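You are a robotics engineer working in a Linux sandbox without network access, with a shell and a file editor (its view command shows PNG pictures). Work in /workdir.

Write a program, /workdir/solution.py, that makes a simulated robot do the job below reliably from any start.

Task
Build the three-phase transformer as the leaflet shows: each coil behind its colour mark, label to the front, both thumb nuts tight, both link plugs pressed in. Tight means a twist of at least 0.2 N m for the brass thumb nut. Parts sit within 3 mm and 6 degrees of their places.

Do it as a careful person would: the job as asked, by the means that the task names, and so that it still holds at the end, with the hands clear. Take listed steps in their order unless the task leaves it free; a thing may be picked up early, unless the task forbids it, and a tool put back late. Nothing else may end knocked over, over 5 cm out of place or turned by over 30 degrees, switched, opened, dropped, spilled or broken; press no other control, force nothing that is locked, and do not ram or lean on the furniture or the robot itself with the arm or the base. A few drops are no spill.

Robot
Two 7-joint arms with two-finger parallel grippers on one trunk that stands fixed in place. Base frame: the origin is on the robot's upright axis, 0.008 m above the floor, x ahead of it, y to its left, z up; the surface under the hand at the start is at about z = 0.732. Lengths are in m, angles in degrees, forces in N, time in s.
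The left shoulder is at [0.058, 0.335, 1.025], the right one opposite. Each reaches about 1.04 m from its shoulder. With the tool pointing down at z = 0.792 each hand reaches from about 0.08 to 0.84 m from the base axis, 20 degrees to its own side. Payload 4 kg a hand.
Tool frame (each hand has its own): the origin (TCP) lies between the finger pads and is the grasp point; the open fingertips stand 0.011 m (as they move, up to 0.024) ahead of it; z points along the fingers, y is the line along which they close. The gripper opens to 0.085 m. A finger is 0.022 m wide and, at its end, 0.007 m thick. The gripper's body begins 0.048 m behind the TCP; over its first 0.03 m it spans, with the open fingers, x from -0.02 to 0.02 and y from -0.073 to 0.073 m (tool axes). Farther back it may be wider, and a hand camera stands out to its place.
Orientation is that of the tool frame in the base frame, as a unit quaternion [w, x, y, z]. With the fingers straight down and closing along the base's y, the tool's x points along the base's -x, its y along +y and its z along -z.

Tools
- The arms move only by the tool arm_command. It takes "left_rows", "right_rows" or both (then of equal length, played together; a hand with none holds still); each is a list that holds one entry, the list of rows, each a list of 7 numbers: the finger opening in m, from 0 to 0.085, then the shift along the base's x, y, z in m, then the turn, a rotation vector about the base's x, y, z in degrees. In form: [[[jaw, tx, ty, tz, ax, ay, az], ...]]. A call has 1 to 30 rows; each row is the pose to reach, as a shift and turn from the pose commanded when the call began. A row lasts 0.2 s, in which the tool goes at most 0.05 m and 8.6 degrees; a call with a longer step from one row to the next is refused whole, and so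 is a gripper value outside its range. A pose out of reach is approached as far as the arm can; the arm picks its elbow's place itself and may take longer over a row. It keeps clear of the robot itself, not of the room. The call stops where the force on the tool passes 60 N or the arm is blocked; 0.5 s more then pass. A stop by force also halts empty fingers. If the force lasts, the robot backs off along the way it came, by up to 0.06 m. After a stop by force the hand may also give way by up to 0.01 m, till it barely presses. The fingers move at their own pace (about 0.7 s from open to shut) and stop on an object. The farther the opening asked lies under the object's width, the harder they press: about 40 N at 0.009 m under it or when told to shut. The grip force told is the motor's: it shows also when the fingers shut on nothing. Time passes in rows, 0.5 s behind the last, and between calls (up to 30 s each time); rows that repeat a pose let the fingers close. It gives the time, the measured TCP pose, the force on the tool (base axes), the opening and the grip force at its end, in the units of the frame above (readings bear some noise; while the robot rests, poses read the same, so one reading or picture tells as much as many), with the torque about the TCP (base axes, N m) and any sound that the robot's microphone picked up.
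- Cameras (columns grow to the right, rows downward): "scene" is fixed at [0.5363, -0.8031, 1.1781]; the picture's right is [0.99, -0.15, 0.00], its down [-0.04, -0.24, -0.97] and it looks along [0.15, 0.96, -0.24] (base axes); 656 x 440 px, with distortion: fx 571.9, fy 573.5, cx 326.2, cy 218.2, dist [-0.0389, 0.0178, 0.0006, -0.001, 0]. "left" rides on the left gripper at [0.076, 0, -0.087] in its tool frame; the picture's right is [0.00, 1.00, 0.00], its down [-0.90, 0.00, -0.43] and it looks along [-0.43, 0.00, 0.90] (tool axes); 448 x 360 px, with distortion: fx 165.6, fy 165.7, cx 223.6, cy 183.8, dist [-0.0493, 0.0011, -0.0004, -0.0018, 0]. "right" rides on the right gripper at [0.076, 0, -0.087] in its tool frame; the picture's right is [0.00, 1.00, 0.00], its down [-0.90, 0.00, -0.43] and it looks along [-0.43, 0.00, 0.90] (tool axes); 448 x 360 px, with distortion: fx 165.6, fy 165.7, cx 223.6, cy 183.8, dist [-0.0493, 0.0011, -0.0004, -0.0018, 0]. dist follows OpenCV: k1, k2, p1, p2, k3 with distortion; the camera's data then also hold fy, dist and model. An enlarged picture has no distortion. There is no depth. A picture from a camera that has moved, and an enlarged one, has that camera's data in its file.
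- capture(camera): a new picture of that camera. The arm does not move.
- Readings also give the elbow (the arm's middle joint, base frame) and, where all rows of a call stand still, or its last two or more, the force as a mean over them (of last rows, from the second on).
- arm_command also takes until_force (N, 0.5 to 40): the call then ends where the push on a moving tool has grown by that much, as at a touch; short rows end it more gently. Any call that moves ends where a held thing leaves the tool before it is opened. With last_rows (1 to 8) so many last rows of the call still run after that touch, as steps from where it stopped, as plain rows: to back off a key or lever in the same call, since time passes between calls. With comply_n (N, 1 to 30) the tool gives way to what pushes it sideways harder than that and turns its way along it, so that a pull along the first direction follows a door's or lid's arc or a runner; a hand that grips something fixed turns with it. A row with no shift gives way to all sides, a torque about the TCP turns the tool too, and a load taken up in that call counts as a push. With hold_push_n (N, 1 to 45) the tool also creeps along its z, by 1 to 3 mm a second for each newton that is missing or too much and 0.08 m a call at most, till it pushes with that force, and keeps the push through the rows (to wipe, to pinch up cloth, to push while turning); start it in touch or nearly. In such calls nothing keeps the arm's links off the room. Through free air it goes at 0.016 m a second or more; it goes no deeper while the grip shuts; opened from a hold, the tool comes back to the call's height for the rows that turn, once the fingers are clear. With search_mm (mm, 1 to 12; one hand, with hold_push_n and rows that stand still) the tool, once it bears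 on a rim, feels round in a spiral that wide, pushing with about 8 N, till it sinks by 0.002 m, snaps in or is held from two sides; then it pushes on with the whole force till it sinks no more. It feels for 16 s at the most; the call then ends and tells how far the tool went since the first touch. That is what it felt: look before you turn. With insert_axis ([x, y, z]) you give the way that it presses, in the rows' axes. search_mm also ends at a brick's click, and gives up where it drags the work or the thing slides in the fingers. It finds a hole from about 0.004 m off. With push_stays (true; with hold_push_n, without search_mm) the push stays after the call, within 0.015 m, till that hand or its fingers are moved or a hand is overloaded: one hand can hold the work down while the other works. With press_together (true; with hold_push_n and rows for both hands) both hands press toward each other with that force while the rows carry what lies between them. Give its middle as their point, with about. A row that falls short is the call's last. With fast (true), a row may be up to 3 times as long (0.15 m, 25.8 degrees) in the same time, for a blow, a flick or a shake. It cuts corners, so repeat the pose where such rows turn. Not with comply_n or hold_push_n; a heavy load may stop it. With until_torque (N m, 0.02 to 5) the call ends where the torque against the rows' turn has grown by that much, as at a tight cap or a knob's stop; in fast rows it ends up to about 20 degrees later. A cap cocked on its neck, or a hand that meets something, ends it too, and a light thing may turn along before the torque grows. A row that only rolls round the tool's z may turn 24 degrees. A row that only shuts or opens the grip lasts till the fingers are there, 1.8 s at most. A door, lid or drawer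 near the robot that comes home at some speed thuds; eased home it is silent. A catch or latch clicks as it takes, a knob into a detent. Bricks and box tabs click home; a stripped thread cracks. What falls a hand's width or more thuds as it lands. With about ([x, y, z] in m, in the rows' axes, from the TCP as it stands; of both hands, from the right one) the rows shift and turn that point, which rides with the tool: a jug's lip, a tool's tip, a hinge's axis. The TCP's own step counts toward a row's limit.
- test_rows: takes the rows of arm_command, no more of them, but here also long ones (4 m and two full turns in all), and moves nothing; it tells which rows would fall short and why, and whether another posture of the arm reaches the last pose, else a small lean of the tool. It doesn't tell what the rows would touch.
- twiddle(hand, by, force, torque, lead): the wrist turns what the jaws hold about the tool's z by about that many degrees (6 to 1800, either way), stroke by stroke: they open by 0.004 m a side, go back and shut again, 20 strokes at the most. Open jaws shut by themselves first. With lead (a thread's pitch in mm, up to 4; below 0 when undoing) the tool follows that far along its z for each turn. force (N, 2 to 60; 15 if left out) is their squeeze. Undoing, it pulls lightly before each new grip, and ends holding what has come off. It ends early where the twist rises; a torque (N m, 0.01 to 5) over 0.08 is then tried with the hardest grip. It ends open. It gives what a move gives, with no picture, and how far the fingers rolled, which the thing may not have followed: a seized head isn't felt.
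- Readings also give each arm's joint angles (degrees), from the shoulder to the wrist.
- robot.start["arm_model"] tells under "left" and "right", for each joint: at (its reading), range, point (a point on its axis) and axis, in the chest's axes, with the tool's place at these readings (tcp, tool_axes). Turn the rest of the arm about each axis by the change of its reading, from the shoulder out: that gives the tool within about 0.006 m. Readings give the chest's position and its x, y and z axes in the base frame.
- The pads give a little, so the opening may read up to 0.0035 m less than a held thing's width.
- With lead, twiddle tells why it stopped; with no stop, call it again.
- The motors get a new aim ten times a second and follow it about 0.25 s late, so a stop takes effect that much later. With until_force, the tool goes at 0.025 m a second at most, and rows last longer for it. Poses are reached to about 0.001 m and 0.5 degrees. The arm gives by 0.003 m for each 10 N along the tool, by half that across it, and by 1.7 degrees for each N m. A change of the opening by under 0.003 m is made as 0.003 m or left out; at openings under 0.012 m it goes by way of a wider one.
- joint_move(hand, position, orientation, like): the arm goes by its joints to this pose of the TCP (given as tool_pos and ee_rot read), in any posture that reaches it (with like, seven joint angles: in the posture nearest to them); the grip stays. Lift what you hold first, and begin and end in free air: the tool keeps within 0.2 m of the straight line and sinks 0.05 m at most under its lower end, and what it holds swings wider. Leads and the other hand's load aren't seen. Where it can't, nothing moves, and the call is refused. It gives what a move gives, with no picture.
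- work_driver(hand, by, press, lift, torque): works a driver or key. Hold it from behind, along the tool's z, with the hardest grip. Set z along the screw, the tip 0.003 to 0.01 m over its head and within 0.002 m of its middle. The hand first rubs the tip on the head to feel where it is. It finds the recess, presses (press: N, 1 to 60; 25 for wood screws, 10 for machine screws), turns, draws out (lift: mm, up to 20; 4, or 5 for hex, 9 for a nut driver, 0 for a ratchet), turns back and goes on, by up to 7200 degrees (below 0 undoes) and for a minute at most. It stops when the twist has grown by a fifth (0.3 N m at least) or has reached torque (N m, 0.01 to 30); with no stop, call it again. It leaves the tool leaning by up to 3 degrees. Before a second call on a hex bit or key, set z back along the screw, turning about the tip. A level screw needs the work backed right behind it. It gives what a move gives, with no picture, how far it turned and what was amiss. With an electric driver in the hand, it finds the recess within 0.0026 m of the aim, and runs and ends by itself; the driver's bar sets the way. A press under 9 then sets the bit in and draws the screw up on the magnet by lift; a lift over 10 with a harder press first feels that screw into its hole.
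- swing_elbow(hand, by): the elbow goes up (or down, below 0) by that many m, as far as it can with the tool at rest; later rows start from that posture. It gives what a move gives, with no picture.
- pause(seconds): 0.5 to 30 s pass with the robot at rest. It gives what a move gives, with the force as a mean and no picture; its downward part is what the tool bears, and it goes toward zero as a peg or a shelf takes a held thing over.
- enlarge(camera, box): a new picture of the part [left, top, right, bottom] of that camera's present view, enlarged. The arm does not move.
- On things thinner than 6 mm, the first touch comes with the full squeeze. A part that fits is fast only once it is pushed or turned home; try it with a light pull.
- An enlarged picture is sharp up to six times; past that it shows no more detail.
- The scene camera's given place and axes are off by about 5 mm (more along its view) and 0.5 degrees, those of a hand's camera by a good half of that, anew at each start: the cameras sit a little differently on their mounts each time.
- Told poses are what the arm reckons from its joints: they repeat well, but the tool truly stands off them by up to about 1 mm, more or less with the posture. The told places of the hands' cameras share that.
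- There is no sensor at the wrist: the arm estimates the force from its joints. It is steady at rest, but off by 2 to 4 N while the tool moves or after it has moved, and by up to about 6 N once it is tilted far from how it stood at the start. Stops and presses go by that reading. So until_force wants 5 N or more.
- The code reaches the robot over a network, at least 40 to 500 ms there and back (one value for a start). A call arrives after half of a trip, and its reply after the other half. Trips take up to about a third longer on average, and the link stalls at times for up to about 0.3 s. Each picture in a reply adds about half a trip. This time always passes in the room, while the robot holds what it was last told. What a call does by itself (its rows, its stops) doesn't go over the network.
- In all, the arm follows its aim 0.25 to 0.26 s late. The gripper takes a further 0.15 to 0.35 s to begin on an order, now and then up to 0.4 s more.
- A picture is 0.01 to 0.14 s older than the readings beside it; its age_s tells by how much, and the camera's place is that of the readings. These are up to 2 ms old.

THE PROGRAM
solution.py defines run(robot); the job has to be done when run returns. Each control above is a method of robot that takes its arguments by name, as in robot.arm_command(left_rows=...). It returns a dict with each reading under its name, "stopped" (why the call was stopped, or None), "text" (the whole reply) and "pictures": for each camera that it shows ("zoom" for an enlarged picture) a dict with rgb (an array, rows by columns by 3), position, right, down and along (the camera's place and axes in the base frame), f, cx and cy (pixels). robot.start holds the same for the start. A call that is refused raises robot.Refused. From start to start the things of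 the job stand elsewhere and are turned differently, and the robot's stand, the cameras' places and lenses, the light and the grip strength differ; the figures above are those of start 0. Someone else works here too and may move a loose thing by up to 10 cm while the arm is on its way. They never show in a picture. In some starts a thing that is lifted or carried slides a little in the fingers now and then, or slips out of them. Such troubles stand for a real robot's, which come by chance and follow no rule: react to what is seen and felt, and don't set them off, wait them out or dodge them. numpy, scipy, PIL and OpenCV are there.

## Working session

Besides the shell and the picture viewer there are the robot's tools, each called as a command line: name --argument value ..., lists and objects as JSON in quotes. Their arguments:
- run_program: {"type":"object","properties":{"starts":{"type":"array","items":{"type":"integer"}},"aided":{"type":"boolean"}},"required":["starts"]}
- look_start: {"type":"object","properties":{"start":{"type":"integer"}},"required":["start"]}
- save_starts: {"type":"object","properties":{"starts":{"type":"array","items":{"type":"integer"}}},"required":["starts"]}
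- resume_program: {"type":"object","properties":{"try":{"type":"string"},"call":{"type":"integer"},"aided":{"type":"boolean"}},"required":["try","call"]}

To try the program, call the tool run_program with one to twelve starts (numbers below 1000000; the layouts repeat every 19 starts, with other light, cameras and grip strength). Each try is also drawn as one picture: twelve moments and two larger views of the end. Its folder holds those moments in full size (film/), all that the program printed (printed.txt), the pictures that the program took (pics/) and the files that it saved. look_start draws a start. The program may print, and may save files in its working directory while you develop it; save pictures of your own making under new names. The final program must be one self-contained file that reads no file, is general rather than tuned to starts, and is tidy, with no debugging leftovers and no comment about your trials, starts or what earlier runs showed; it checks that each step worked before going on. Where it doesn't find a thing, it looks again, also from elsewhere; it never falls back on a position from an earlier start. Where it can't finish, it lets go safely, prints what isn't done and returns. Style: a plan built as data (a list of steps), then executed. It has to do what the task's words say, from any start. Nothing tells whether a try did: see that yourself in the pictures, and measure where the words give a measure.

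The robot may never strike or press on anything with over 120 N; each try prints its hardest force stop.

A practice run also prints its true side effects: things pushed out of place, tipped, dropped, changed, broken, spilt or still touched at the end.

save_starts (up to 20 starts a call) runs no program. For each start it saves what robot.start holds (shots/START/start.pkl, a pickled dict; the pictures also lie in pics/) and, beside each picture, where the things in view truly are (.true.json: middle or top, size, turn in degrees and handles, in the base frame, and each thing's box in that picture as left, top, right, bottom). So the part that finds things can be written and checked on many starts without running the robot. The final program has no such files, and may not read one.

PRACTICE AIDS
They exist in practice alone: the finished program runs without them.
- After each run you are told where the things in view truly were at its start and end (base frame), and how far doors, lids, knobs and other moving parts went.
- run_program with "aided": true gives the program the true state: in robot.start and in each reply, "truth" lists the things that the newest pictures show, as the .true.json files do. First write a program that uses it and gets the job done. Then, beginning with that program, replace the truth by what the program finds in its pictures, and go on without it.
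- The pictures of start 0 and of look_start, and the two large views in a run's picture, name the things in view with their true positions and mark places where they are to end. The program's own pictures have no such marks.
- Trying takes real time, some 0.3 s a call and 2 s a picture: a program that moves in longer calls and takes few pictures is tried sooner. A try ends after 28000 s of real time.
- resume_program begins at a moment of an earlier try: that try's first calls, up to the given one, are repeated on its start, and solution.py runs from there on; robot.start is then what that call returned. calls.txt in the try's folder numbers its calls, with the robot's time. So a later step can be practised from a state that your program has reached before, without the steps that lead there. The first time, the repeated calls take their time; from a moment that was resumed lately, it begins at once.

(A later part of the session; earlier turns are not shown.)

run_program --starts '[3019,3020,3021,3022,3023,3024,3025,3026,3027,3028,3029,3030]'

```text
start 3019: the program ran to its end; ended at 1507 s after 466 calls; force stops 0; side effects: none; picture: runs/059_start3019/film.png
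truly, at the start (base frame, m): yellow coil middle [0.749, 0.332, 0.761], turned 164.0 degrees; green coil middle [0.86, 0.212, 0.761], turned -60.0 degrees; red coil middle [0.601, 0.32, 0.761], turned -144.0 degrees; iron yoke middle [0.731, 0.443, 0.747], turned 0.0 degrees; clamp bar middle [0.835, 0.021, 0.743], turned -99.0 degrees; brass thumb nut middle [0.723, -0.044, 0.743], turned -105.0 degrees; link plug middle [0.602, -0.045, 0.762], turned -101.0 degrees; brass thumb nut middle [0.746, -0.122, 0.743], turned -74.0 degrees; link plug middle [0.651, -0.054, 0.762], turned -101.0 degrees; green terminal block middle [0.572, -0.155, 0.75], turned -95.0 degrees; orange plug-in relay middle [0.559, -0.219, 0.756], turned -107.0 degrees; orange terminal block middle [0.642, -0.168, 0.75], turned -108.0 degrees; blue plug-in relay middle [0.63, -0.233, 0.756], turned -96.0 degrees; blue plug-in relay middle [0.548, -0.282, 0.756], turned -93.0 degrees; orange plug-in relay middle [0.619, -0.296, 0.756], turned -111.0 degrees; fuse cartridge middle [0.714, -0.183, 0.76], turned -101.0 degrees
truly, at the end (base frame, m): yellow coil middle [0.716, 0.184, 0.799], turned -101.0 degrees; green coil middle [0.705, 0.123, 0.799], turned -100.0 degrees; red coil middle [0.694, 0.063, 0.799], turned -101.0 degrees; iron yoke middle [0.706, 0.122, 0.841], turned -101.0 degrees; clamp bar middle [0.706, 0.123, 0.851], turned -101.0 degrees; brass thumb nut middle [0.723, 0.218, 0.866], turned -103.0 degrees; link plug middle [0.641, 0.162, 0.772], turned 79.0 degrees; brass thumb nut middle [0.687, 0.028, 0.866], turned 111.0 degrees; link plug middle [0.631, 0.11, 0.772], turned -101.0 degrees; green practice plug middle [0.349, 0.663, 0.741], turned -11.0 degrees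; blue plug-in relay middle [0.548, -0.282, 0.756], turned -93.0 degrees; orange plug-in relay middle [0.619, -0.296, 0.756], turned -111.0 degrees
Could not lay the yoke on the limbs: a move ended early (stopped in row 13 (left hand): the held thing left the tool; the commanded pose is now the measured one)
Could not put the right thumb nut on its stud: a move ended early (stopped in row 8 (left hand): the held thing left the tool; the commanded pose is now the measured one)
The transformer is built.

start 3020: the program ran to its end; ended at 1469 s after 556 calls; force stops 0; side effects: none; picture: runs/059_start3020/film.png
truly, at the start (base frame, m): yellow coil middle [0.561, 0.427, 0.769], turned -95.0 degrees; green coil middle [0.742, 0.39, 0.769], turned -74.0 degrees; red coil middle [0.407, 0.281, 0.769], turned -84.0 degrees; iron yoke middle [0.682, 0.266, 0.755], turned 95.0 degrees; clamp bar middle [0.754, 0.227, 0.75], turned -79.0 degrees; brass thumb nut middle [0.625, 0.012, 0.751], turned -82.0 degrees; link plug middle [0.501, 0.027, 0.752], turned -87.0 degrees; brass thumb nut middle [0.697, 0.03, 0.751], turned -104.0 degrees; link plug middle [0.575, 0.038, 0.769], turned -85.0 degrees; transformer base middle [0.56, 0.222, 0.81], turned -85.0 degrees; blue plug-in relay middle [0.536, -0.209, 0.763], turned -77.0 degrees; orange plug-in relay middle [0.607, -0.203, 0.763], turned -95.0 degrees; fuse cartridge middle [0.68, -0.197, 0.768], turned -85.0 degrees
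truly, at the end (base frame, m): yellow coil middle [0.574, 0.286, 0.807], turned -85.0 degrees; green coil middle [0.58, 0.223, 0.807], turned -86.0 degrees; red coil middle [0.584, 0.162, 0.807], turned -85.0 degrees; iron yoke middle [0.58, 0.224, 0.849], turned 95.0 degrees; clamp bar middle [0.58, 0.224, 0.858], turned -85.0 degrees; brass thumb nut middle [0.572, 0.321, 0.874], turned 77.0 degrees; link plug middle [0.512, 0.191, 0.779], turned 95.0 degrees; brass thumb nut middle [0.588, 0.127, 0.874], turned 1.0 degrees; link plug middle [0.508, 0.245, 0.779], turned -85.0 degrees; green practice plug middle [0.094, 0.65, 0.749], turned 5.0 degrees; blue plug-in relay middle [0.536, -0.209, 0.763], turned -77.0 degrees; transformer base middle [0.56, 0.222, 0.81], turned -85.0 degrees
Could not press the right link plug in: a move ended early (stopped in row 6 (left hand): the held thing left the tool; the commanded pose is now the measured one)
Could not press the right link plug in: a move ended early (stopped in row 6 (left hand): the held thing left the tool; the commanded pose is now the measured one)
Could not press the right link plug in: a move ended early (stopped in row 17 (left hand): the held thing left the tool; the commanded pose is now the measured one)
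The transformer is built.

start 3021: the program ran to its end; ended at 1345 s after 433 calls; force stops 0; side effects: none; picture: runs/059_start3021/film.png
truly, at the start (base frame, m): yellow coil middle [0.599, 0.533, 0.776], turned -66.0 degrees; green coil middle [0.759, 0.474, 0.776], turned -74.0 degrees; red coil middle [0.426, 0.387, 0.776], turned -92.0 degrees; iron yoke middle [0.537, 0.595, 0.762], turned 14.0 degrees; clamp bar middle [0.598, 0.712, 0.757], turned -168.0 degrees; brass thumb nut middle [0.736, 0.22, 0.758], turned -91.0 degrees; link plug middle [0.616, 0.154, 0.764], turned 113.0 degrees; brass thumb nut middle [0.698, 0.123, 0.758], turned -116.0 degrees; link plug middle [0.646, 0.167, 0.776], turned -78.0 degrees
truly, at the end (base frame, m): yellow coil middle [0.615, 0.413, 0.814], turned -78.0 degrees; green coil middle [0.628, 0.351, 0.814], turned -78.0 degrees; red coil middle [0.641, 0.291, 0.814], turned -78.0 degrees; iron yoke middle [0.628, 0.351, 0.856], turned -78.0 degrees; clamp bar middle [0.629, 0.352, 0.865], turned 102.0 degrees; brass thumb nut middle [0.607, 0.447, 0.881], turned 49.0 degrees; link plug middle [0.565, 0.31, 0.787], turned 102.0 degrees; brass thumb nut middle [0.648, 0.257, 0.881], turned 129.0 degrees; link plug middle [0.553, 0.363, 0.787], turned -78.0 degrees; transformer base middle [0.608, 0.347, 0.817], turned -78.0 degrees
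The transformer is built.

start 3022: the program ran to its end; ended at 1526 s after 543 calls; force stops 0; side effects: none; picture: runs/059_start3022/film.png
truly, at the start (base frame, m): yellow coil middle [0.565, 0.49, 0.775], turned -94.0 degrees; green coil middle [0.657, 0.499, 0.775], turned -124.0 degrees; red coil middle [0.456, 0.418, 0.775], turned -103.0 degrees; iron yoke middle [0.577, 0.649, 0.761], turned 105.0 degrees; clamp bar middle [0.708, 0.245, 0.756], turned -95.0 degrees; brass thumb nut middle [0.618, 0.068, 0.757], turned 151.0 degrees; link plug middle [0.513, 0.058, 0.775], turned -87.0 degrees; brass thumb nut middle [0.715, 0.044, 0.757], turned -89.0 degrees; link plug middle [0.563, 0.061, 0.775], turned -87.0 degrees; blue plug-in relay middle [0.517, -0.185, 0.769], turned -79.0 degrees; orange plug-in relay middle [0.588, -0.181, 0.769], turned -97.0 degrees
truly, at the end (base frame, m): yellow coil middle [0.57, 0.309, 0.813], turned -87.0 degrees; green coil middle [0.573, 0.246, 0.813], turned -87.0 degrees; red coil middle [0.576, 0.184, 0.813], turned -87.0 degrees; iron yoke middle [0.573, 0.246, 0.855], turned -87.0 degrees; clamp bar middle [0.573, 0.247, 0.864], turned -87.0 degrees; brass thumb nut middle [0.578, 0.15, 0.88], turned 100.0 degrees; link plug middle [0.504, 0.216, 0.786], turned 93.0 degrees; brass thumb nut middle [0.567, 0.344, 0.88], turned 172.0 degrees; link plug middle [0.501, 0.27, 0.786], turned -87.0 degrees; transformer base middle [0.552, 0.246, 0.816], turned -87.0 degrees; green practice plug middle [0.098, 0.685, 0.755], turned 3.0 degrees; blue plug-in relay middle [0.517, -0.185, 0.769], turned -79.0 degrees
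Could not put the left thumb nut on its stud: a move ended early (stopped in row 9 (left hand): the held thing left the tool; the commanded pose is now the measured one)
Could not put the right thumb nut on its stud: a move ended early (stopped in row 2 (left hand): the held thing left the tool; the commanded pose is now the measured one)
Could not put the right thumb nut on its stud: the thumb nut isn't seen under the fingers
The transformer is built.

start 3023: the program ran to its end; ended at 1150 s after 402 calls; force stops 0; side effects: none; picture: runs/059_start3023/film.png
truly, at the start (base frame, m): yellow coil middle [0.639, 0.477, 0.773], turned 94.0 degrees; green coil middle [0.733, 0.428, 0.773], turned -131.0 degrees; red coil middle [0.549, 0.483, 0.773], turned -109.0 degrees; iron yoke middle [0.658, 0.592, 0.759], turned -33.0 degrees; clamp bar middle [0.73, 0.236, 0.754], turned -110.0 degrees; brass thumb nut middle [0.633, 0.072, 0.755], turned -95.0 degrees; link plug middle [0.535, 0.077, 0.773], turned -90.0 degrees; brass thumb nut middle [0.73, 0.045, 0.755], turned -76.0 degrees; link plug middle [0.585, 0.077, 0.773], turned -90.0 degrees; transformer base middle [0.586, 0.262, 0.814], turned -90.0 degrees; blue plug-in relay middle [0.523, -0.166, 0.767], turned -82.0 degrees; orange plug-in relay middle [0.595, -0.166, 0.767], turned -100.0 degrees
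truly, at the end (base frame, m): yellow coil middle [0.607, 0.323, 0.811], turned -91.0 degrees; green coil middle [0.606, 0.262, 0.811], turned -90.0 degrees; red coil middle [0.606, 0.199, 0.811], turned -90.0 degrees; iron yoke middle [0.607, 0.261, 0.853], turned -91.0 degrees; clamp bar middle [0.607, 0.261, 0.862], turned 90.0 degrees; brass thumb nut middle [0.606, 0.165, 0.878], turned -43.0 degrees; link plug middle [0.537, 0.289, 0.784], turned 90.0 degrees; brass thumb nut middle [0.607, 0.359, 0.878], turned 73.0 degrees; link plug middle [0.536, 0.235, 0.784], turned -90.0 degrees; green practice plug middle [0.161, 0.729, 0.753], turned 0.0 degrees; transformer base middle [0.586, 0.262, 0.814], turned -90.0 degrees
The transformer is built.

start 3024: the program ran to its end; ended at 702 s after 449 calls; force stops 1, the hardest at 60 N; side effects: none; picture: runs/059_start3024/film.png
truly, at the start (base frame, m): yellow coil middle [0.68, 0.32, 0.764], turned -101.0 degrees; green coil middle [0.639, 0.484, 0.764], turned 3.0 degrees; red coil middle [0.549, 0.434, 0.764], turned -65.0 degrees; iron yoke middle [0.512, 0.597, 0.75], turned -158.0 degrees; clamp bar middle [0.752, 0.317, 0.746], turned -90.0 degrees; brass thumb nut middle [0.685, 0.175, 0.746], turned -46.0 degrees; link plug middle [0.505, 0.029, 0.765], turned -89.0 degrees; brass thumb nut middle [0.7, 0.037, 0.746], turned -115.0 degrees; link plug middle [0.555, 0.03, 0.765], turned -89.0 degrees; green terminal block middle [0.497, -0.084, 0.753], turned -83.0 degrees; orange plug-in relay middle [0.498, -0.15, 0.759], turned -95.0 degrees; orange terminal block middle [0.569, -0.083, 0.753], turned -96.0 degrees; blue plug-in relay middle [0.499, -0.214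, 0.759], turned -81.0 degrees; blue plug-in relay middle [0.57, -0.149, 0.759], turned -84.0 degrees; fuse cartridge middle [0.642, -0.084, 0.763], turned -89.0 degrees; fuse cartridge middle [0.647, -0.148, 0.763], turned -89.0 degrees
truly, at the end (base frame, m): yellow coil middle [0.571, 0.277, 0.802], turned -89.0 degrees; green coil middle [0.572, 0.215, 0.802], turned -89.0 degrees; red coil middle [0.573, 0.152, 0.802], turned -89.0 degrees; iron yoke middle [0.572, 0.214, 0.844], turned 91.0 degrees; clamp bar middle [0.793, 0.316, 0.746], turned -90.0 degrees; brass thumb nut middle [0.685, 0.175, 0.746], turned -46.0 degrees; link plug middle [0.505, 0.029, 0.765], turned -89.0 degrees; brass thumb nut middle [0.7, 0.037, 0.746], turned -115.0 degrees; link plug middle [0.555, 0.03, 0.765], turned -89.0 degrees; green practice plug middle [0.116, 0.673, 0.744], turned 1.0 degrees; blue plug-in relay middle [0.499, -0.214, 0.759], turned -81.0 degrees
Could not put the clamp bar over the yoke: the fingers missed the clamp bar
Could not put the clamp bar over the yoke: the fingers missed the clamp bar
Could not put the clamp bar over the yoke: no loose clamp bar is in sight
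Could not put the clamp bar over the yoke: the fingers missed the clamp bar
Could not put the clamp bar over the yoke: no loose clamp bar is in sight
Could not put the clamp bar over the yoke: the fingers missed the clamp bar
Could not put the clamp bar over the yoke: no loose clamp bar is in sight
Could not put the clamp bar over the yoke: the fingers missed the clamp bar
Could not put the clamp bar over the yoke: no loose clamp bar is in sight
Could not put the clamp bar over the yoke: the fingers missed the clamp bar
Could not put the clamp bar over the yoke: no loose clamp bar is in sight
Could not put the clamp bar over the yoke: the fingers missed the clamp bar
Not done: put the clamp bar over the yoke; put the left thumb nut on its stud; run the left thumb nut down; put the right thumb nut on its stud; run the right thumb nut down; tighten the right thumb nut; tighten the left thumb nut; make sure that the right thumb nut is still tight; make sure that the left thumb nut is still tight; find the plugs' holder; press the left link plug in; press the right link plug in

start 3025: the program ran to its end; ended at 1116 s after 397 calls; force stops 0; side effects: none; picture: runs/059_start3025/film.png
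truly, at the start (base frame, m): yellow coil middle [0.568, 0.449, 0.756], turned -78.0 degrees; green coil middle [0.648, 0.486, 0.756], turned -143.0 degrees; red coil middle [0.41, 0.31, 0.756], turned -75.0 degrees; iron yoke middle [0.511, 0.577, 0.742], turned -137.0 degrees; clamp bar middle [0.722, 0.287, 0.738], turned -90.0 degrees; brass thumb nut middle [0.753, 0.115, 0.738], turned -179.0 degrees; link plug middle [0.532, 0.07, 0.757], turned -84.0 degrees; brass thumb nut middle [0.641, 0.04, 0.738], turned -77.0 degrees; link plug middle [0.582, 0.075, 0.757], turned -84.0 degrees; green terminal block middle [0.534, -0.044, 0.745], turned -78.0 degrees; orange plug-in relay middle [0.542, -0.109, 0.751], turned -90.0 degrees; transformer base middle [0.562, 0.259, 0.798], turned -84.0 degrees; orange terminal block middle [0.606, -0.036, 0.745], turned -91.0 degrees; blue plug-in relay middle [0.549, -0.173, 0.751], turned -76.0 degrees; blue plug-in relay middle [0.613, -0.101, 0.751], turned -79.0 degrees; fuse cartridge middle [0.679, -0.03, 0.755], turned -84.0 degrees
truly, at the end (base frame, m): yellow coil middle [0.575, 0.324, 0.794], turned -84.0 degrees; green coil middle [0.581, 0.261, 0.794], turned -83.0 degrees; red coil middle [0.589, 0.2, 0.794], turned -84.0 degrees; iron yoke middle [0.582, 0.261, 0.836], turned 96.0 degrees; clamp bar middle [0.582, 0.262, 0.846], turned -84.0 degrees; brass thumb nut middle [0.571, 0.358, 0.861], turned 86.0 degrees; link plug middle [0.509, 0.28, 0.767], turned 96.0 degrees; brass thumb nut middle [0.592, 0.165, 0.861], turned 12.0 degrees; link plug middle [0.515, 0.227, 0.767], turned -84.0 degrees; transformer base middle [0.562, 0.259, 0.798], turned -84.0 degrees
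The transformer is built.

start 3026: the program ran to its end; ended at 1212 s after 436 calls; force stops 0; side effects: none; picture: runs/059_start3026/film.png
truly, at the start (base frame, m): yellow coil middle [0.648, 0.367, 0.758], turned -102.0 degrees; green coil middle [0.764, 0.365, 0.758], turned -118.0 degrees; red coil middle [0.421, 0.316, 0.758], turned -52.0 degrees; iron yoke middle [0.788, 0.461, 0.744], turned -152.0 degrees; clamp bar middle [0.712, 0.201, 0.739], turned -92.0 degrees; brass thumb nut middle [0.686, 0.057, 0.74], turned -96.0 degrees; link plug middle [0.529, -0.013, 0.758], turned -92.0 degrees; brass thumb nut middle [0.684, -0.012, 0.74], turned -98.0 degrees; link plug middle [0.606, -0.008, 0.744], turned 54.0 degrees; green terminal block middle [0.515, -0.125, 0.747], turned -86.0 degrees; orange terminal block middle [0.587, -0.128, 0.747], turned -99.0 degrees; orange plug-in relay middle [0.512, -0.191, 0.752], turned -98.0 degrees; blue plug-in relay middle [0.584, -0.194, 0.752], turned -87.0 degrees; fuse cartridge middle [0.66, -0.133, 0.757], turned -92.0 degrees; fuse cartridge middle [0.661, -0.197, 0.757], turned -92.0 degrees; blue plug-in relay middle [0.51, -0.255, 0.752], turned -84.0 degrees
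truly, at the end (base frame, m): yellow coil middle [0.61, 0.232, 0.796], turned -92.0 degrees; green coil middle [0.606, 0.169, 0.796], turned -92.0 degrees; red coil middle [0.604, 0.107, 0.796], turned -92.0 degrees; iron yoke middle [0.607, 0.169, 0.838], turned 88.0 degrees; clamp bar middle [0.607, 0.17, 0.847], turned -92.0 degrees; brass thumb nut middle [0.603, 0.073, 0.863], turned 141.0 degrees; link plug middle [0.538, 0.199, 0.768], turned 88.0 degrees; brass thumb nut middle [0.61, 0.266, 0.863], turned 135.0 degrees; link plug middle [0.535, 0.146, 0.769], turned 88.0 degrees; blue plug-in relay middle [0.51, -0.255, 0.752], turned -84.0 degrees; orange plug-in relay middle [0.582, -0.258, 0.752], turned -102.0 degrees
The transformer is built.

start 3027: the program ran to its end; ended at 1193 s after 419 calls; force stops 0; side effects: none; picture: runs/059_start3027/film.png
truly, at the start (base frame, m): yellow coil middle [0.608, 0.406, 0.773], turned -88.0 degrees; green coil middle [0.748, 0.409, 0.773], turned -119.0 degrees; red coil middle [0.468, 0.422, 0.773], turned -86.0 degrees; iron yoke middle [0.387, 0.371, 0.759], turned 83.0 degrees; clamp bar middle [0.742, 0.209, 0.754], turned 63.0 degrees; brass thumb nut middle [0.64, 0.067, 0.755], turned -79.0 degrees; link plug middle [0.535, 0.027, 0.773], turned -88.0 degrees; brass thumb nut middle [0.622, -0.029, 0.755], turned -63.0 degrees; link plug middle [0.585, 0.028, 0.773], turned -88.0 degrees; transformer base middle [0.58, 0.213, 0.814], turned -88.0 degrees; blue plug-in relay middle [0.532, -0.217, 0.767], turned -80.0 degrees; orange plug-in relay middle [0.604, -0.214, 0.767], turned -98.0 degrees; fuse cartridge middle [0.677, -0.212, 0.772], turned -88.0 degrees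; orange plug-in relay middle [0.531, -0.153, 0.767], turned -94.0 degrees
truly, at the end (base frame, m): yellow coil middle [0.597, 0.276, 0.811], turned -88.0 degrees; green coil middle [0.6, 0.214, 0.811], turned -88.0 degrees; red coil middle [0.602, 0.152, 0.811], turned -88.0 degrees; iron yoke middle [0.6, 0.213, 0.853], turned -88.0 degrees; clamp bar middle [0.601, 0.214, 0.862], turned -88.0 degrees; brass thumb nut middle [0.597, 0.311, 0.878], turned 52.0 degrees; link plug middle [0.531, 0.184, 0.783], turned 92.0 degrees; brass thumb nut middle [0.603, 0.117, 0.878], turned -168.0 degrees; link plug middle [0.529, 0.238, 0.783], turned -88.0 degrees; green practice plug middle [0.137, 0.665, 0.753], turned 2.0 degrees; blue plug-in relay middle [0.532, -0.217, 0.767], turned -80.0 degrees
Could not lay the yoke on the limbs: a move ended early (stopped in row 9 (left hand): the held thing left the tool; the commanded pose is now the measured one)
The transformer is built.

start 3028: the program ran to its end; ended at 1334 s after 499 calls; force stops 0; side effects: none; picture: runs/059_start3028/film.png
truly, at the start (base frame, m): yellow coil middle [0.587, 0.477, 0.771], turned -91.0 degrees; green coil middle [0.721, 0.458, 0.771], turned -67.0 degrees; red coil middle [0.432, 0.358, 0.771], turned -94.0 degrees; iron yoke middle [0.746, 0.562, 0.757], turned -168.0 degrees; clamp bar middle [0.707, 0.229, 0.752], turned 99.0 degrees; brass thumb nut middle [0.661, 0.105, 0.753], turned -104.0 degrees; link plug middle [0.532, 0.072, 0.771], turned -85.0 degrees; brass thumb nut middle [0.742, 0.088, 0.753], turned -97.0 degrees; link plug middle [0.611, 0.073, 0.756], turned 1.0 degrees; green terminal block middle [0.532, -0.041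, 0.76], turned -79.0 degrees; orange plug-in relay middle [0.538, -0.107, 0.765], turned -91.0 degrees; blue plug-in relay middle [0.543, -0.171, 0.765], turned -77.0 degrees; orange terminal block middle [0.604, -0.035, 0.76], turned -92.0 degrees; blue plug-in relay middle [0.609, -0.101, 0.765], turned -80.0 degrees; transformer base middle [0.566, 0.261, 0.812], turned -85.0 degrees; orange plug-in relay middle [0.615, -0.164, 0.765], turned -95.0 degrees
truly, at the end (base frame, m): yellow coil middle [0.581, 0.325, 0.809], turned -85.0 degrees; green coil middle [0.586, 0.262, 0.809], turned -85.0 degrees; red coil middle [0.592, 0.2, 0.809], turned -85.0 degrees; iron yoke middle [0.586, 0.263, 0.851], turned 95.0 degrees; clamp bar middle [0.586, 0.262, 0.86], turned 95.0 degrees; brass thumb nut middle [0.577, 0.359, 0.876], turned 134.0 degrees; link plug middle [0.513, 0.283, 0.782], turned 95.0 degrees; brass thumb nut middle [0.594, 0.166, 0.876], turned 166.0 degrees; link plug middle [0.518, 0.23, 0.782], turned 95.0 degrees; transformer base middle [0.566, 0.261, 0.812], turned -85.0 degrees; green practice plug middle [0.098, 0.686, 0.751], turned 5.0 degrees
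Could not put the right thumb nut on its stud: a move ended early (stopped in row 8 (left hand): the held thing left the tool; the commanded pose is now the measured one)
Could not press the right link plug in: a move ended early (stopped in row 15 (left hand): the held thing left the tool; the commanded pose is now the measured one)
The transformer is built.

start 3029: the program ran to its end; ended at 1209 s after 426 calls; force stops 0; side effects: none; picture: runs/059_start3029/film.png
truly, at the start (base frame, m): yellow coil middle [0.602, 0.557, 0.772], turned -79.0 degrees; green coil middle [0.744, 0.531, 0.772], turned -71.0 degrees; red coil middle [0.515, 0.518, 0.772], turned -102.0 degrees; iron yoke middle [0.443, 0.657, 0.758], turned 159.0 degrees; clamp bar middle [0.719, 0.365, 0.753], turned 93.0 degrees; brass thumb nut middle [0.741, 0.199, 0.754], turned -116.0 degrees; link plug middle [0.584, 0.144, 0.772], turned -80.0 degrees; brass thumb nut middle [0.815, 0.175, 0.754], turned -47.0 degrees; link plug middle [0.633, 0.153, 0.772], turned -80.0 degrees; green terminal block middle [0.594, 0.031, 0.761], turned -74.0 degrees; orange plug-in relay middle [0.606, -0.034, 0.766], turned -86.0 degrees; blue plug-in relay middle [0.617, -0.097, 0.766], turned -72.0 degrees; orange terminal block middle [0.665, 0.044, 0.761], turned -87.0 degrees; blue plug-in relay middle [0.677, -0.021, 0.766], turned -75.0 degrees; transformer base middle [0.601, 0.335, 0.813], turned -80.0 degrees; orange plug-in relay middle [0.688, -0.084, 0.766], turned -90.0 degrees
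truly, at the end (base frame, m): yellow coil middle [0.61, 0.4, 0.81], turned -80.0 degrees; green coil middle [0.621, 0.338, 0.81], turned -80.0 degrees; red coil middle [0.631, 0.277, 0.81], turned -80.0 degrees; iron yoke middle [0.621, 0.337, 0.852], turned 100.0 degrees; clamp bar middle [0.622, 0.338, 0.861], turned 100.0 degrees; brass thumb nut middle [0.604, 0.434, 0.877], turned 10.0 degrees; link plug middle [0.547, 0.353, 0.783], turned 100.0 degrees; brass thumb nut middle [0.638, 0.243, 0.877], turned 96.0 degrees; link plug middle [0.556, 0.299, 0.783], turned -80.0 degrees; transformer base middle [0.601, 0.335, 0.813], turned -80.0 degrees
The transformer is built.

start 3030: the program ran to its end; ended at 3110 s after 1206 calls; force stops 0; side effects: tf nut1 on the floor; picture: runs/059_start3030/film.png
truly, at the start (base frame, m): yellow coil middle [0.594, 0.419, 0.764], turned -78.0 degrees; green coil middle [0.722, 0.356, 0.764], turned -85.0 degrees; red coil middle [0.465, 0.379, 0.764], turned 40.0 degrees; iron yoke middle [0.699, 0.5, 0.75], turned 13.0 degrees; clamp bar middle [0.693, 0.144, 0.745], turned -91.0 degrees; brass thumb nut middle [0.64, -0.001, 0.746], turned -99.0 degrees; link plug middle [0.523, 0.016, 0.764], turned -89.0 degrees; brass thumb nut middle [0.746, 0.027, 0.746], turned -107.0 degrees; link plug middle [0.573, 0.017, 0.764], turned -89.0 degrees; green terminal block middle [0.515, -0.097, 0.753], turned -83.0 degrees; orange plug-in relay middle [0.516, -0.163, 0.758], turned -95.0 degrees; orange terminal block middle [0.587, -0.096, 0.753], turned -96.0 degrees; blue plug-in relay middle [0.588, -0.162, 0.758], turned -84.0 degrees; blue plug-in relay middle [0.517, -0.227, 0.758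], turned -81.0 degrees; fuse cartridge middle [0.66, -0.097, 0.763], turned -89.0 degrees; orange plug-in relay middle [0.589, -0.226, 0.758], turned -99.0 degrees
truly, at the end (base frame, m): yellow coil middle [0.59, 0.265, 0.802], turned -89.0 degrees; green coil middle [0.591, 0.202, 0.802], turned -89.0 degrees; red coil middle [0.592, 0.14, 0.802], turned -89.0 degrees; iron yoke middle [0.591, 0.202, 0.844], turned -89.0 degrees; clamp bar middle [0.591, 0.203, 0.853], turned -89.0 degrees; brass thumb nut middle [0.589, 0.299, 0.871], turned 163.0 degrees; link plug middle [0.523, 0.016, 0.764], turned -89.0 degrees; brass thumb nut middle [0.587, 0.562, 0.011], turned 148.0 degrees; link plug middle [0.573, 0.017, 0.764], turned -89.0 degrees; blue plug-in relay middle [0.517, -0.227, 0.758], turned -81.0 degrees
Could not put the right thumb nut on its stud: a move ended early (stopped in row 6 (left hand): the held thing left the tool; the commanded pose is now the measured one)
Could not put the right thumb nut on its stud: a move ended early (stopped in row 7 (left hand): the held thing left the tool; the commanded pose is now the measured one)
Could not put the right thumb nut on its stud: no loose thumb nut is in sight
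Could not put the right thumb nut on its stud: no loose thumb nut is in sight
Could not put the right thumb nut on its stud: the fingers missed the thumb nut
Could not put the right thumb nut on its stud: no loose thumb nut is in sight
Could not put the right thumb nut on its stud: no loose thumb nut is in sight
Could not put the right thumb nut on its stud: no loose thumb nut is in sight
Could not put the right thumb nut on its stud: no loose thumb nut is in sight
Could not put the right thumb nut on its stud: no loose thumb nut is in sight
Could not put the right thumb nut on its stud: no loose thumb nut is in sight
Could not put the right thumb nut on its stud: no loose thumb nut is in sight
Not done: put the right thumb nut on its stud; run the right thumb nut down; tighten the right thumb nut; tighten the left thumb nut; make sure that the right thumb nut is still tight; make sure that the left thumb nut is still tight; find the plugs' holder; press the left link plug in; press the right link plug in
```

View /workdir/runs/059_start3024/film.png

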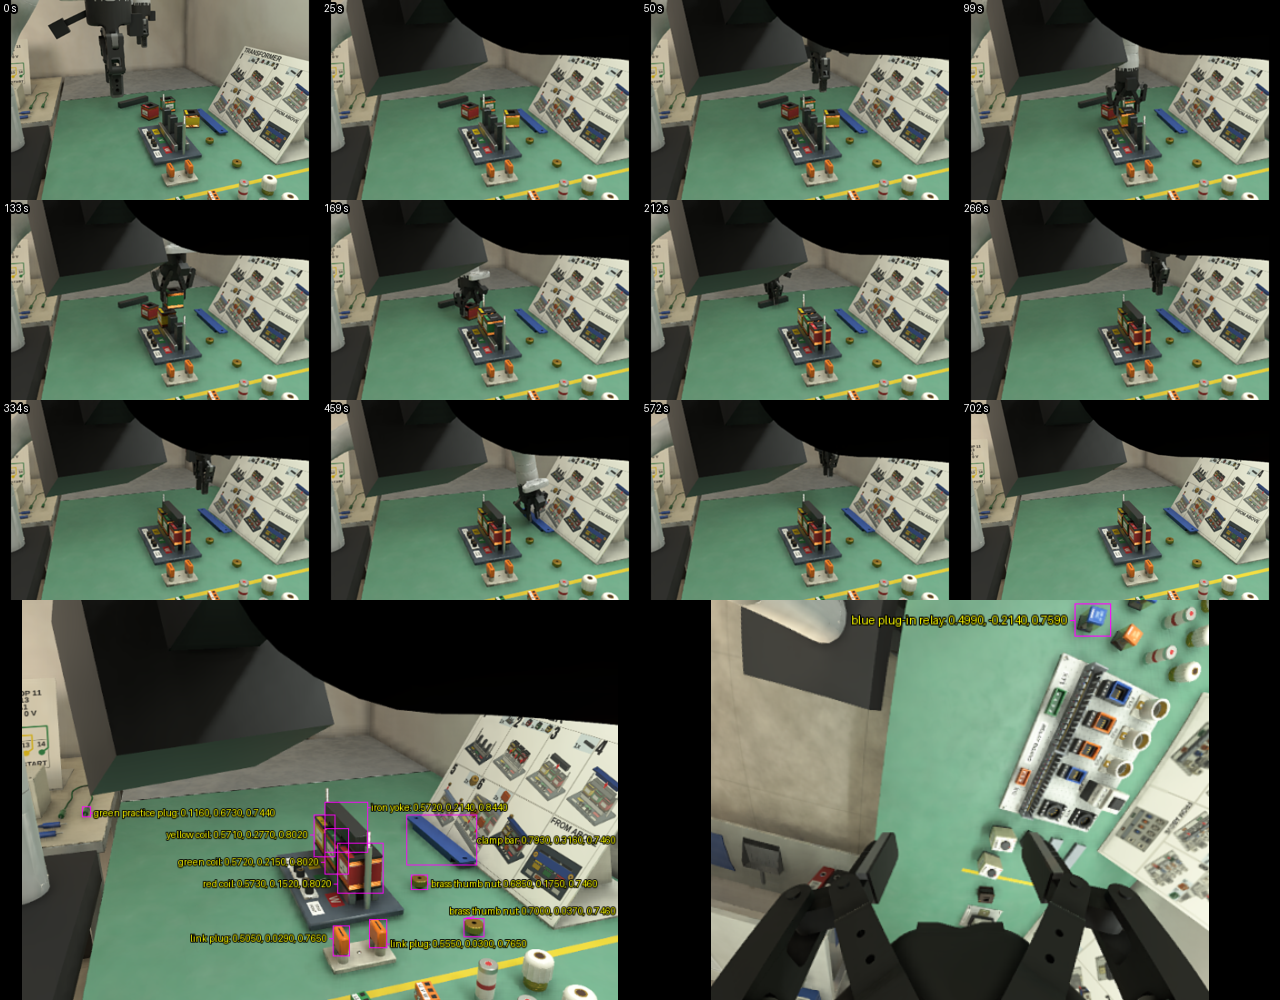

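```bash
cd /workdir && cp solution.py final_v7.py; ls; ls src; wc -l src/*; cat build.py; ls runs/059_start3024 runs/059_start3024/pics | head -40; ls runs/059_start3024/pics | wc -l
```

```text
bf.py
br.py
build.py
chk.py
dev.py
dims.py
dims_base.py
dims_f.py
dims_nut.py
dims_parts.py
dims_plug.py
dist.py
drop.py
ed.py
ev.sh
final_v5.py
final_v6.py
final_v7.py
lay.py
lg.sh
mk.sh
mont.py
off.py
pics
pp.sh
ps.py
rg.sh
roll.py
runs
sb.sh
sec.sh
sheet.py
shots
solution.py
src
src_v1
src_v2
src_v3
src_v4
src_v5
src_v6
start0
t1.py
t10.py
t11.py
t12.py
t13.py
t14.py
t15.py
t16.py
t17.py
t18.py
t19.py
t2.py
t20.py
t21.py
t22.py
t23.py
t24.py
t3.py
t4.py
t5.py
t6.py
t7.py
t8.py
t9.py
t_torque.py
tight.py
tmp
tq.py
tri.py
xlib.py
00_head.py
10_geometry.py
20_shapes.py
30_arm.py
40_sight.py
45_parts.py
50_hand.py
60_bench.py
70_worker.py
80_plan.py
    17 src/00_head.py
   105 src/10_geometry.py
   193 src/20_shapes.py
   236 src/30_arm.py
   359 src/40_sight.py
   203 src/45_parts.py
    36 src/50_hand.py
   355 src/60_bench.py
   349 src/70_worker.py
   224 src/80_plan.py
  2077 total
import glob,sys
s='\n\n'.join(open(f).read() for f in sorted(glob.glob('src/*.py'))+sys.argv[1:])
open('solution.py','w').write(s); compile(s,'solution.py','exec'); print(s.count('\n'),'lines')
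runs/059_start3024:
calls.txt
film
film.png
pics
printed.txt
solution.py

runs/059_start3024/pics:
000_left.json
000_left.png
000_right.json
000_right.png
000_scene.json
000_scene.png
006_zoom.json
006_zoom.png
009_zoom.json
009_zoom.png
012_zoom.json
012_zoom.png
016_zoom.json
016_zoom.png
019_zoom.json
019_zoom.png
023_zoom.json
023_zoom.png
027_zoom.json
027_zoom.png
031_zoom.json
031_zoom.png
034_zoom.json
034_zoom.png
038_zoom.json
038_zoom.png
041_zoom.json
041_zoom.png
045_zoom.json
045_zoom.png
049_zoom.json
278
```

```bash
cd /workdir && cat src/00_head.py src/30_arm.py src/50_hand.py
```

```text
"""Builds the three-phase transformer kit.

The hand cameras find the base and the parts by fitting their shapes to enlarged pictures.
make_plan lists the leaflet's steps; run carries them out, and each step checks its own result.
"""

import contextlib
import copy
import dataclasses
import functools
import itertools

import cv2
import numpy as np
from numpy.linalg import inv, norm
from scipy.optimize import least_squares
from scipy.spatial.transform import Rotation
# ---------------------------------------------------------------------------
# The arm
# ---------------------------------------------------------------------------

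OPEN = 0.085
PAD_GIVE = 5 * MM
POINTING_DOWN = turn("x", 180)
PAD_BOXES, FINGER_BOXES = 4, 10
EASY_POSTURE = [0, 0, 0, 120, 0, 15, 0]


class Setback(Exception):
    """A step went wrong in a way that a new attempt may mend."""


def fingertip(opening):
    """How far the fingertips stand ahead of the TCP at this opening."""
    return np.sqrt(0.0572 ** 2 - (opening / 2 - 0.0051) ** 2) - 0.0326


def gripper(opening):
    """The hand as boxes in the tool frame; the pads come first, then fingers and palm."""
    gap, tip = opening / 2 / MM, fingertip(opening) / MM

    def link(side, start, end, breadth):
        start, end = np.array([0, side * start[0], start[1]]), np.array([0, side * end[0], end[1]])
        frame = pose((start + end) / 2 * MM) @ turn("x", heading((end - start)[1:]))
        return frame, np.array([breadth, norm(end - start) / 2 + 6, 6.5]) * MM

    boxes = [box((-11, 11), (side * gap, side * (gap + 6.5)), (tip - 38, tip)) for side in SIDES]
    boxes += [box((-8.5, 8.5), (side * (gap + 6), side * (gap + 13)), (tip - 44, tip - 6)) for side in SIDES]
    boxes += [link(side, (gap + 7, tip - 45), (13, -77), 19) for side in SIDES]
    boxes += [link(side, (gap + 24, tip - 50), (56 + np.sqrt(gap), tip - 87 - gap / 4), 14.5) for side in SIDES]
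    return boxes + [
        box((-15, 15), (-26, 26), (-70, -47)),
        box((-15, 15), (-56, 56), (-100, -66)),
        box((-38, 38), (-38, 38), (-140, -100)),
        box((-46, 46), (-46, 46), (-340, -140)),
        box((-54, -30), (-17, 17), (-118, -82)),
        box((38, 77), (-46, 46), (-162, -137)),
        box((62, 98), (-14, 14), (-115, -81)),
    ]


def lean_and_yaw(frame):
    """A tool pose's lean from straight down (rotation vector) and the heading of its x axis."""
    lean = swing(-UP, frame[:3, 2])
    return lean, heading(Rotation.from_rotvec(-lean).apply(frame[:3, 0]))


def tool_pose(position, yaw, lean=np.zeros(3)):
    return pose(position, Rotation.from_rotvec(lean).as_matrix()) @ turn("z", yaw) @ POINTING_DOWN


class Arm:
    """One arm: its readings, what it can reach, and moves to absolute poses."""

    def __init__(self, robot, side):
        self.robot, self.side, self.reading = robot, side, robot.start
        model = robot.start["arm_model"][side]
        joints = np.array(model["point"])
        self.shoulder = joints[1] + robot.start["chest position"]
        self.outward = np.sign(self.shoulder[1])
        self.upper_arm = norm(joints[3] - joints[1])
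        self.forearm = norm(joints[5] - joints[3])
        self.length = norm(model["tcp"] - joints[5])
        self.roll_sign = -np.sign(model["axis"][6] @ (model["tcp"] - joints[5]))
        self.aim, self.jaw, self.heard = self.pose, OPEN, ""

    def read(self, name):
        return np.array(self.reading[f"{self.side}_{name}"])

    @property
    def pose(self):
        w, x, y, z = self.read("ee_rot")
        return pose(self.read("tool_pos"), Rotation.from_quat([x, y, z, w]).as_matrix())

    @property
    def force(self):
        return self.read("contact_force")

    @property
    def opening(self):
        return max(float(self.read("grip_width")), 0.0)

    @property
    def twisted(self):
        """Whether the elbow has wandered or the wrist has flipped, which leaves the tool less room to turn."""
        return np.abs(self.read("joint angles")[[2, 4]]).max() > 60

    def bearing(self, point):
        return heading(point - self.shoulder)

    def reaches(self, frames, spare=0.008):
        """Whether a tool pose, or each of many, suits elbow and wrist and is clear of the waiting arm."""
        span = frames[..., :3, 3] - self.length * frames[..., :3, 2] - self.shoulder
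        length = norm(span, axis=-1, keepdims=True)
        along = span / length
        above = UP - along * along[..., 2:]
        above /= norm(above, axis=-1, keepdims=True)
        cosine = (length ** 2 + self.forearm ** 2 - self.upper_arm ** 2) / (2 * length * self.forearm)
        forearm = cosine * along - np.sqrt(np.maximum(1 - cosine ** 2, 0)) * above
        return ((length[..., 0] > 0.26 + spare) & (length[..., 0] < self.upper_arm + self.forearm - spare)
                & (self.outward * frames[..., 1, 3] > -0.22)
                & ((forearm * frames[..., :3, 2]).sum(-1) > np.cos(np.radians(112))))

    def within_reach(self, frame, pivot=None):
        """The pose, leant about the pivot just enough for the arm to reach it."""
        pivot = frame[:3, 3] if pivot is None else pivot
        hinge = pose(pivot) @ turn("z", self.bearing(pivot))
        for angle in sorted(range(-60, 40, 2), key=abs):
            leant = hinge @ turn("y", angle) @ inv(hinge) @ frame
            if self.reaches(leant):
                return leant
        return frame

    def route(self, stops, pace):
        """Row poses through the stops; the tool rolls the way that the wrist has room for."""
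        joints = self.read("joint angles")
        roll, here, rows = self.roll_sign * (joints[4] + joints[6]), self.aim, []
        for stop in stops:
            (lean, yaw), (next_lean, next_yaw) = lean_and_yaw(here), lean_and_yaw(stop)
            start, end = here[:3, 3], stop[:3, 3]
            yaw = self.bearing(start) + roll + wrap(yaw - self.bearing(start) - roll)
            roll = yaw + wrap(next_yaw - yaw) - self.bearing(end)
            if abs(roll) > 185 and abs(wrap(next_yaw - yaw)) > 20:
                roll = wrap(roll)
            spin = self.bearing(end) + roll - yaw
            sweep = abs(spin) + np.degrees(norm(next_lean - lean))
            count = int(max(norm(end - start) / pace, sweep / 8)) + 1
            for part in np.arange(1, count + 1) / count:
                rows.append(tool_pose(start + part * (end - start), yaw + part * spin,
                                      lean + part * (next_lean - lean)))
            here = stop
        return rows

    def rows(self, frames):
        """The poses as rows, with turns that count on past half a turn."""
        rows, before = [], np.zeros(3)
        for frame in frames:
            step = step_between(self.aim, frame)
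            spin = np.degrees(step[3:])
            before = min(spin, spin * (1 - 360 / max(norm(spin), 1e-9)), key=lambda spin: norm(spin - before))
            rows.append(np.r_[self.jaw, step[:3], before].tolist())
        return {f"{self.side}_rows": [rows]}

    def needs_other_posture(self, stops):
        """Whether the way through the stops would end at a joint's limit that another posture avoids."""
        frames = self.route(stops, 0.1)
        reply = self.robot.test_rows(**self.rows(frames[::-1][::len(frames) // 30 + 1][::-1]))
        return "another posture" in reply["text"]

    def play(self, frames, **options):
        """Runs row poses; returns why they ended early, or None."""
        for first in range(0, len(frames), 21):
            batch = frames[first:first + 21]
            self.reading = self.robot.arm_command(**self.rows(batch), **options)
            self.heard += str(self.reading.get("heard", ""))
            short = "".join(str(why) for name, why in self.reading.items() if "out of reach" in name)
            if self.reading["stopped"] or short:
                self.aim = self.pose
                return self.reading["stopped"] or f"out of reach: {short}"
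            self.aim = batch[-1]
        return None

    def move(self, *stops, pace=0.04, **options):
        """Moves through free air and comes to rest."""
        frames = self.route(stops, pace)
        stopped = self.play(frames + frames[-1:], **options)
        if stopped:
            raise Setback(f"a move ended early ({stopped})")
        distance, angle = apart(self.aim, self.pose)
        trust = 1.0 if distance > 1.2 * MM or angle > 0.5 else 0.4
        self.aim = nudged(self.aim, trust * step_between(self.aim, self.pose))

    def rise(self, height, pace=0.015):
        """Draws the tool straight up; against a joint's limit that takes several goes."""
        goal = self.within_reach(shift(z=height) @ self.aim)
        for _ in range(10):
            if "out of reach" not in str(self.play(self.route([goal, goal], pace))):
                break

    def untwist(self):
        """Takes the easy posture again, high up and with the wrist so straight that it can flip in place."""
        self.rise(max(1.05 - self.aim[2, 3], 0), pace=0.03)
        ahead = pose(self.shoulder) @ turn("z", 10 * self.outward)
        straight = ahead @ shift(0.49, 0, 0.05) @ turn("y", -45) @ POINTING_DOWN
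        self.play(self.route([straight @ turn("z", -self.roll_sign * self.read("joint angles")[4])], 0.04))
        x, y, z, w = Rotation.from_matrix(straight[:3, :3]).as_quat()
        with contextlib.suppress(self.robot.Refused):
            self.reading = self.robot.joint_move(hand=self.side, position=straight[:3, 3].tolist(),
                                                 orientation=[w, x, y, z], like=EASY_POSTURE)
            self.aim = self.pose
        self.move(ahead @ shift(0.42, 0, 0.02) @ POINTING_DOWN)

    def feel(self, goal, force, pace=0.004):
        """Moves toward the goal until the push has grown by this force; returns why it stopped."""
        return self.play(self.route([goal], pace), until_force=force)

    def sink(self, goal, force):
        """Pushes down toward the goal with this force; returns how far above it the tool ends."""
        self.feel(shift(z=-(3 + force / 2) * MM) @ goal, force)
        return self.pose[2, 3] - goal[2, 3]

    def press(self, goal, force):
        """Bears down toward the goal with this force, or till a little past a snap, straight as the arm yields."""
        start, idle = self.pose, self.force
        for _ in range(20):
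            push = self.force - idle
            if "snap" in self.heard:
                force = min(force, max(push[2], 15) + 6)
            missing = force - push[2]
            if missing < 0 or self.pose[2, 3] < goal[2, 3] - 2 * MM:
                break
            aside = (start - self.pose)[:2, 3] + 0.2 * MM * push[:2]
            deeper = shift(*aside, -np.clip(missing / 3, 2, 6) * MM) @ self.aim
            if self.play(self.route([deeper] * 3, 0.002)):
                break
        self.play(self.route([self.pose], 0.01))

    def grope(self):
        """Feels round for the hole under what the fingers hold."""
        self.play([self.aim] * 2, hold_push_n=9, search_mm=3, insert_axis=[0, 0, -1])
        self.aim = self.pose

    def twiddle(self, turns, **options):
        """Screws what lies between the fingers down, or up; returns why it stopped, or None."""
        way = 1 if turns > 0 else -1
        self.reading = self.robot.twiddle(hand=self.side, by=way * max(360 * abs(turns), 10), lead=way * PITCH,
                                          **options)
        self.aim, self.jaw = self.pose, self.opening
        return self.reading["stopped"]

    def grip(self, opening):
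        self.jaw = float(np.clip(opening, 0, OPEN))
        self.play([self.aim] * 3)
class Hand(Arm):
    """An arm together with the camera that rides on it."""

    def __init__(self, robot, side):
        super().__init__(robot, side)
        self.lens = robot.start["pictures"][side]
        self.mount, self.sightings = inv(self.pose) @ camera_pose(self.lens), 1
        self.correction, self.tint, self.calibrated = np.eye(4), MAT_TINT, False

    def snap(self, window):
        reply = self.robot.enlarge(camera=self.side, box=[int(edge) for edge in window])
        picture = reply["pictures"]["zoom"]
        self.sightings += 1
        drift = step_between(self.mount, inv(self.pose) @ camera_pose(picture))
        self.mount = nudged(self.mount, drift / self.sightings)
        return View(self, picture, self.opening)

    def look(self, points, margin):
        """An enlarged picture of these points and the margin around them."""
        local = apply(inv(self.pose @ self.mount @ self.correction), np.atleast_2d(points))
        scale = self.lens["f"] / np.maximum(local[:, 2:], 0.02)
        size, centre = np.array(self.lens["rgb"].shape[1::-1]), (self.lens["cx"], self.lens["cy"])
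        low = np.clip(((local[:, :2] - margin) * scale).min(0) + centre, 0, size)
        high = np.clip(((local[:, :2] + margin) * scale).max(0) + centre, 0, size)
        half = size / 2 * np.clip(((high - low) / size).max(), 1 / 6, 0.9)
        middle = np.clip((low + high) / 2, half, size - half)
        return self.snap(np.r_[middle - half, middle + half])

    def above(self, point, height, aside=0.0, roll=0.0):
        """The tool pose that puts the camera this high over a point."""
        eye = self.mount[:3, 3]
        frame = tool_pose(point + height * UP, self.bearing(point) + roll) @ shift(-eye[0], aside, -eye[2])
        return self.within_reach(frame, point)

    def holds(self, width, give=PAD_GIVE):
        return -give < self.opening - width < 2 * MM and self.read("grip_force") > 8
```

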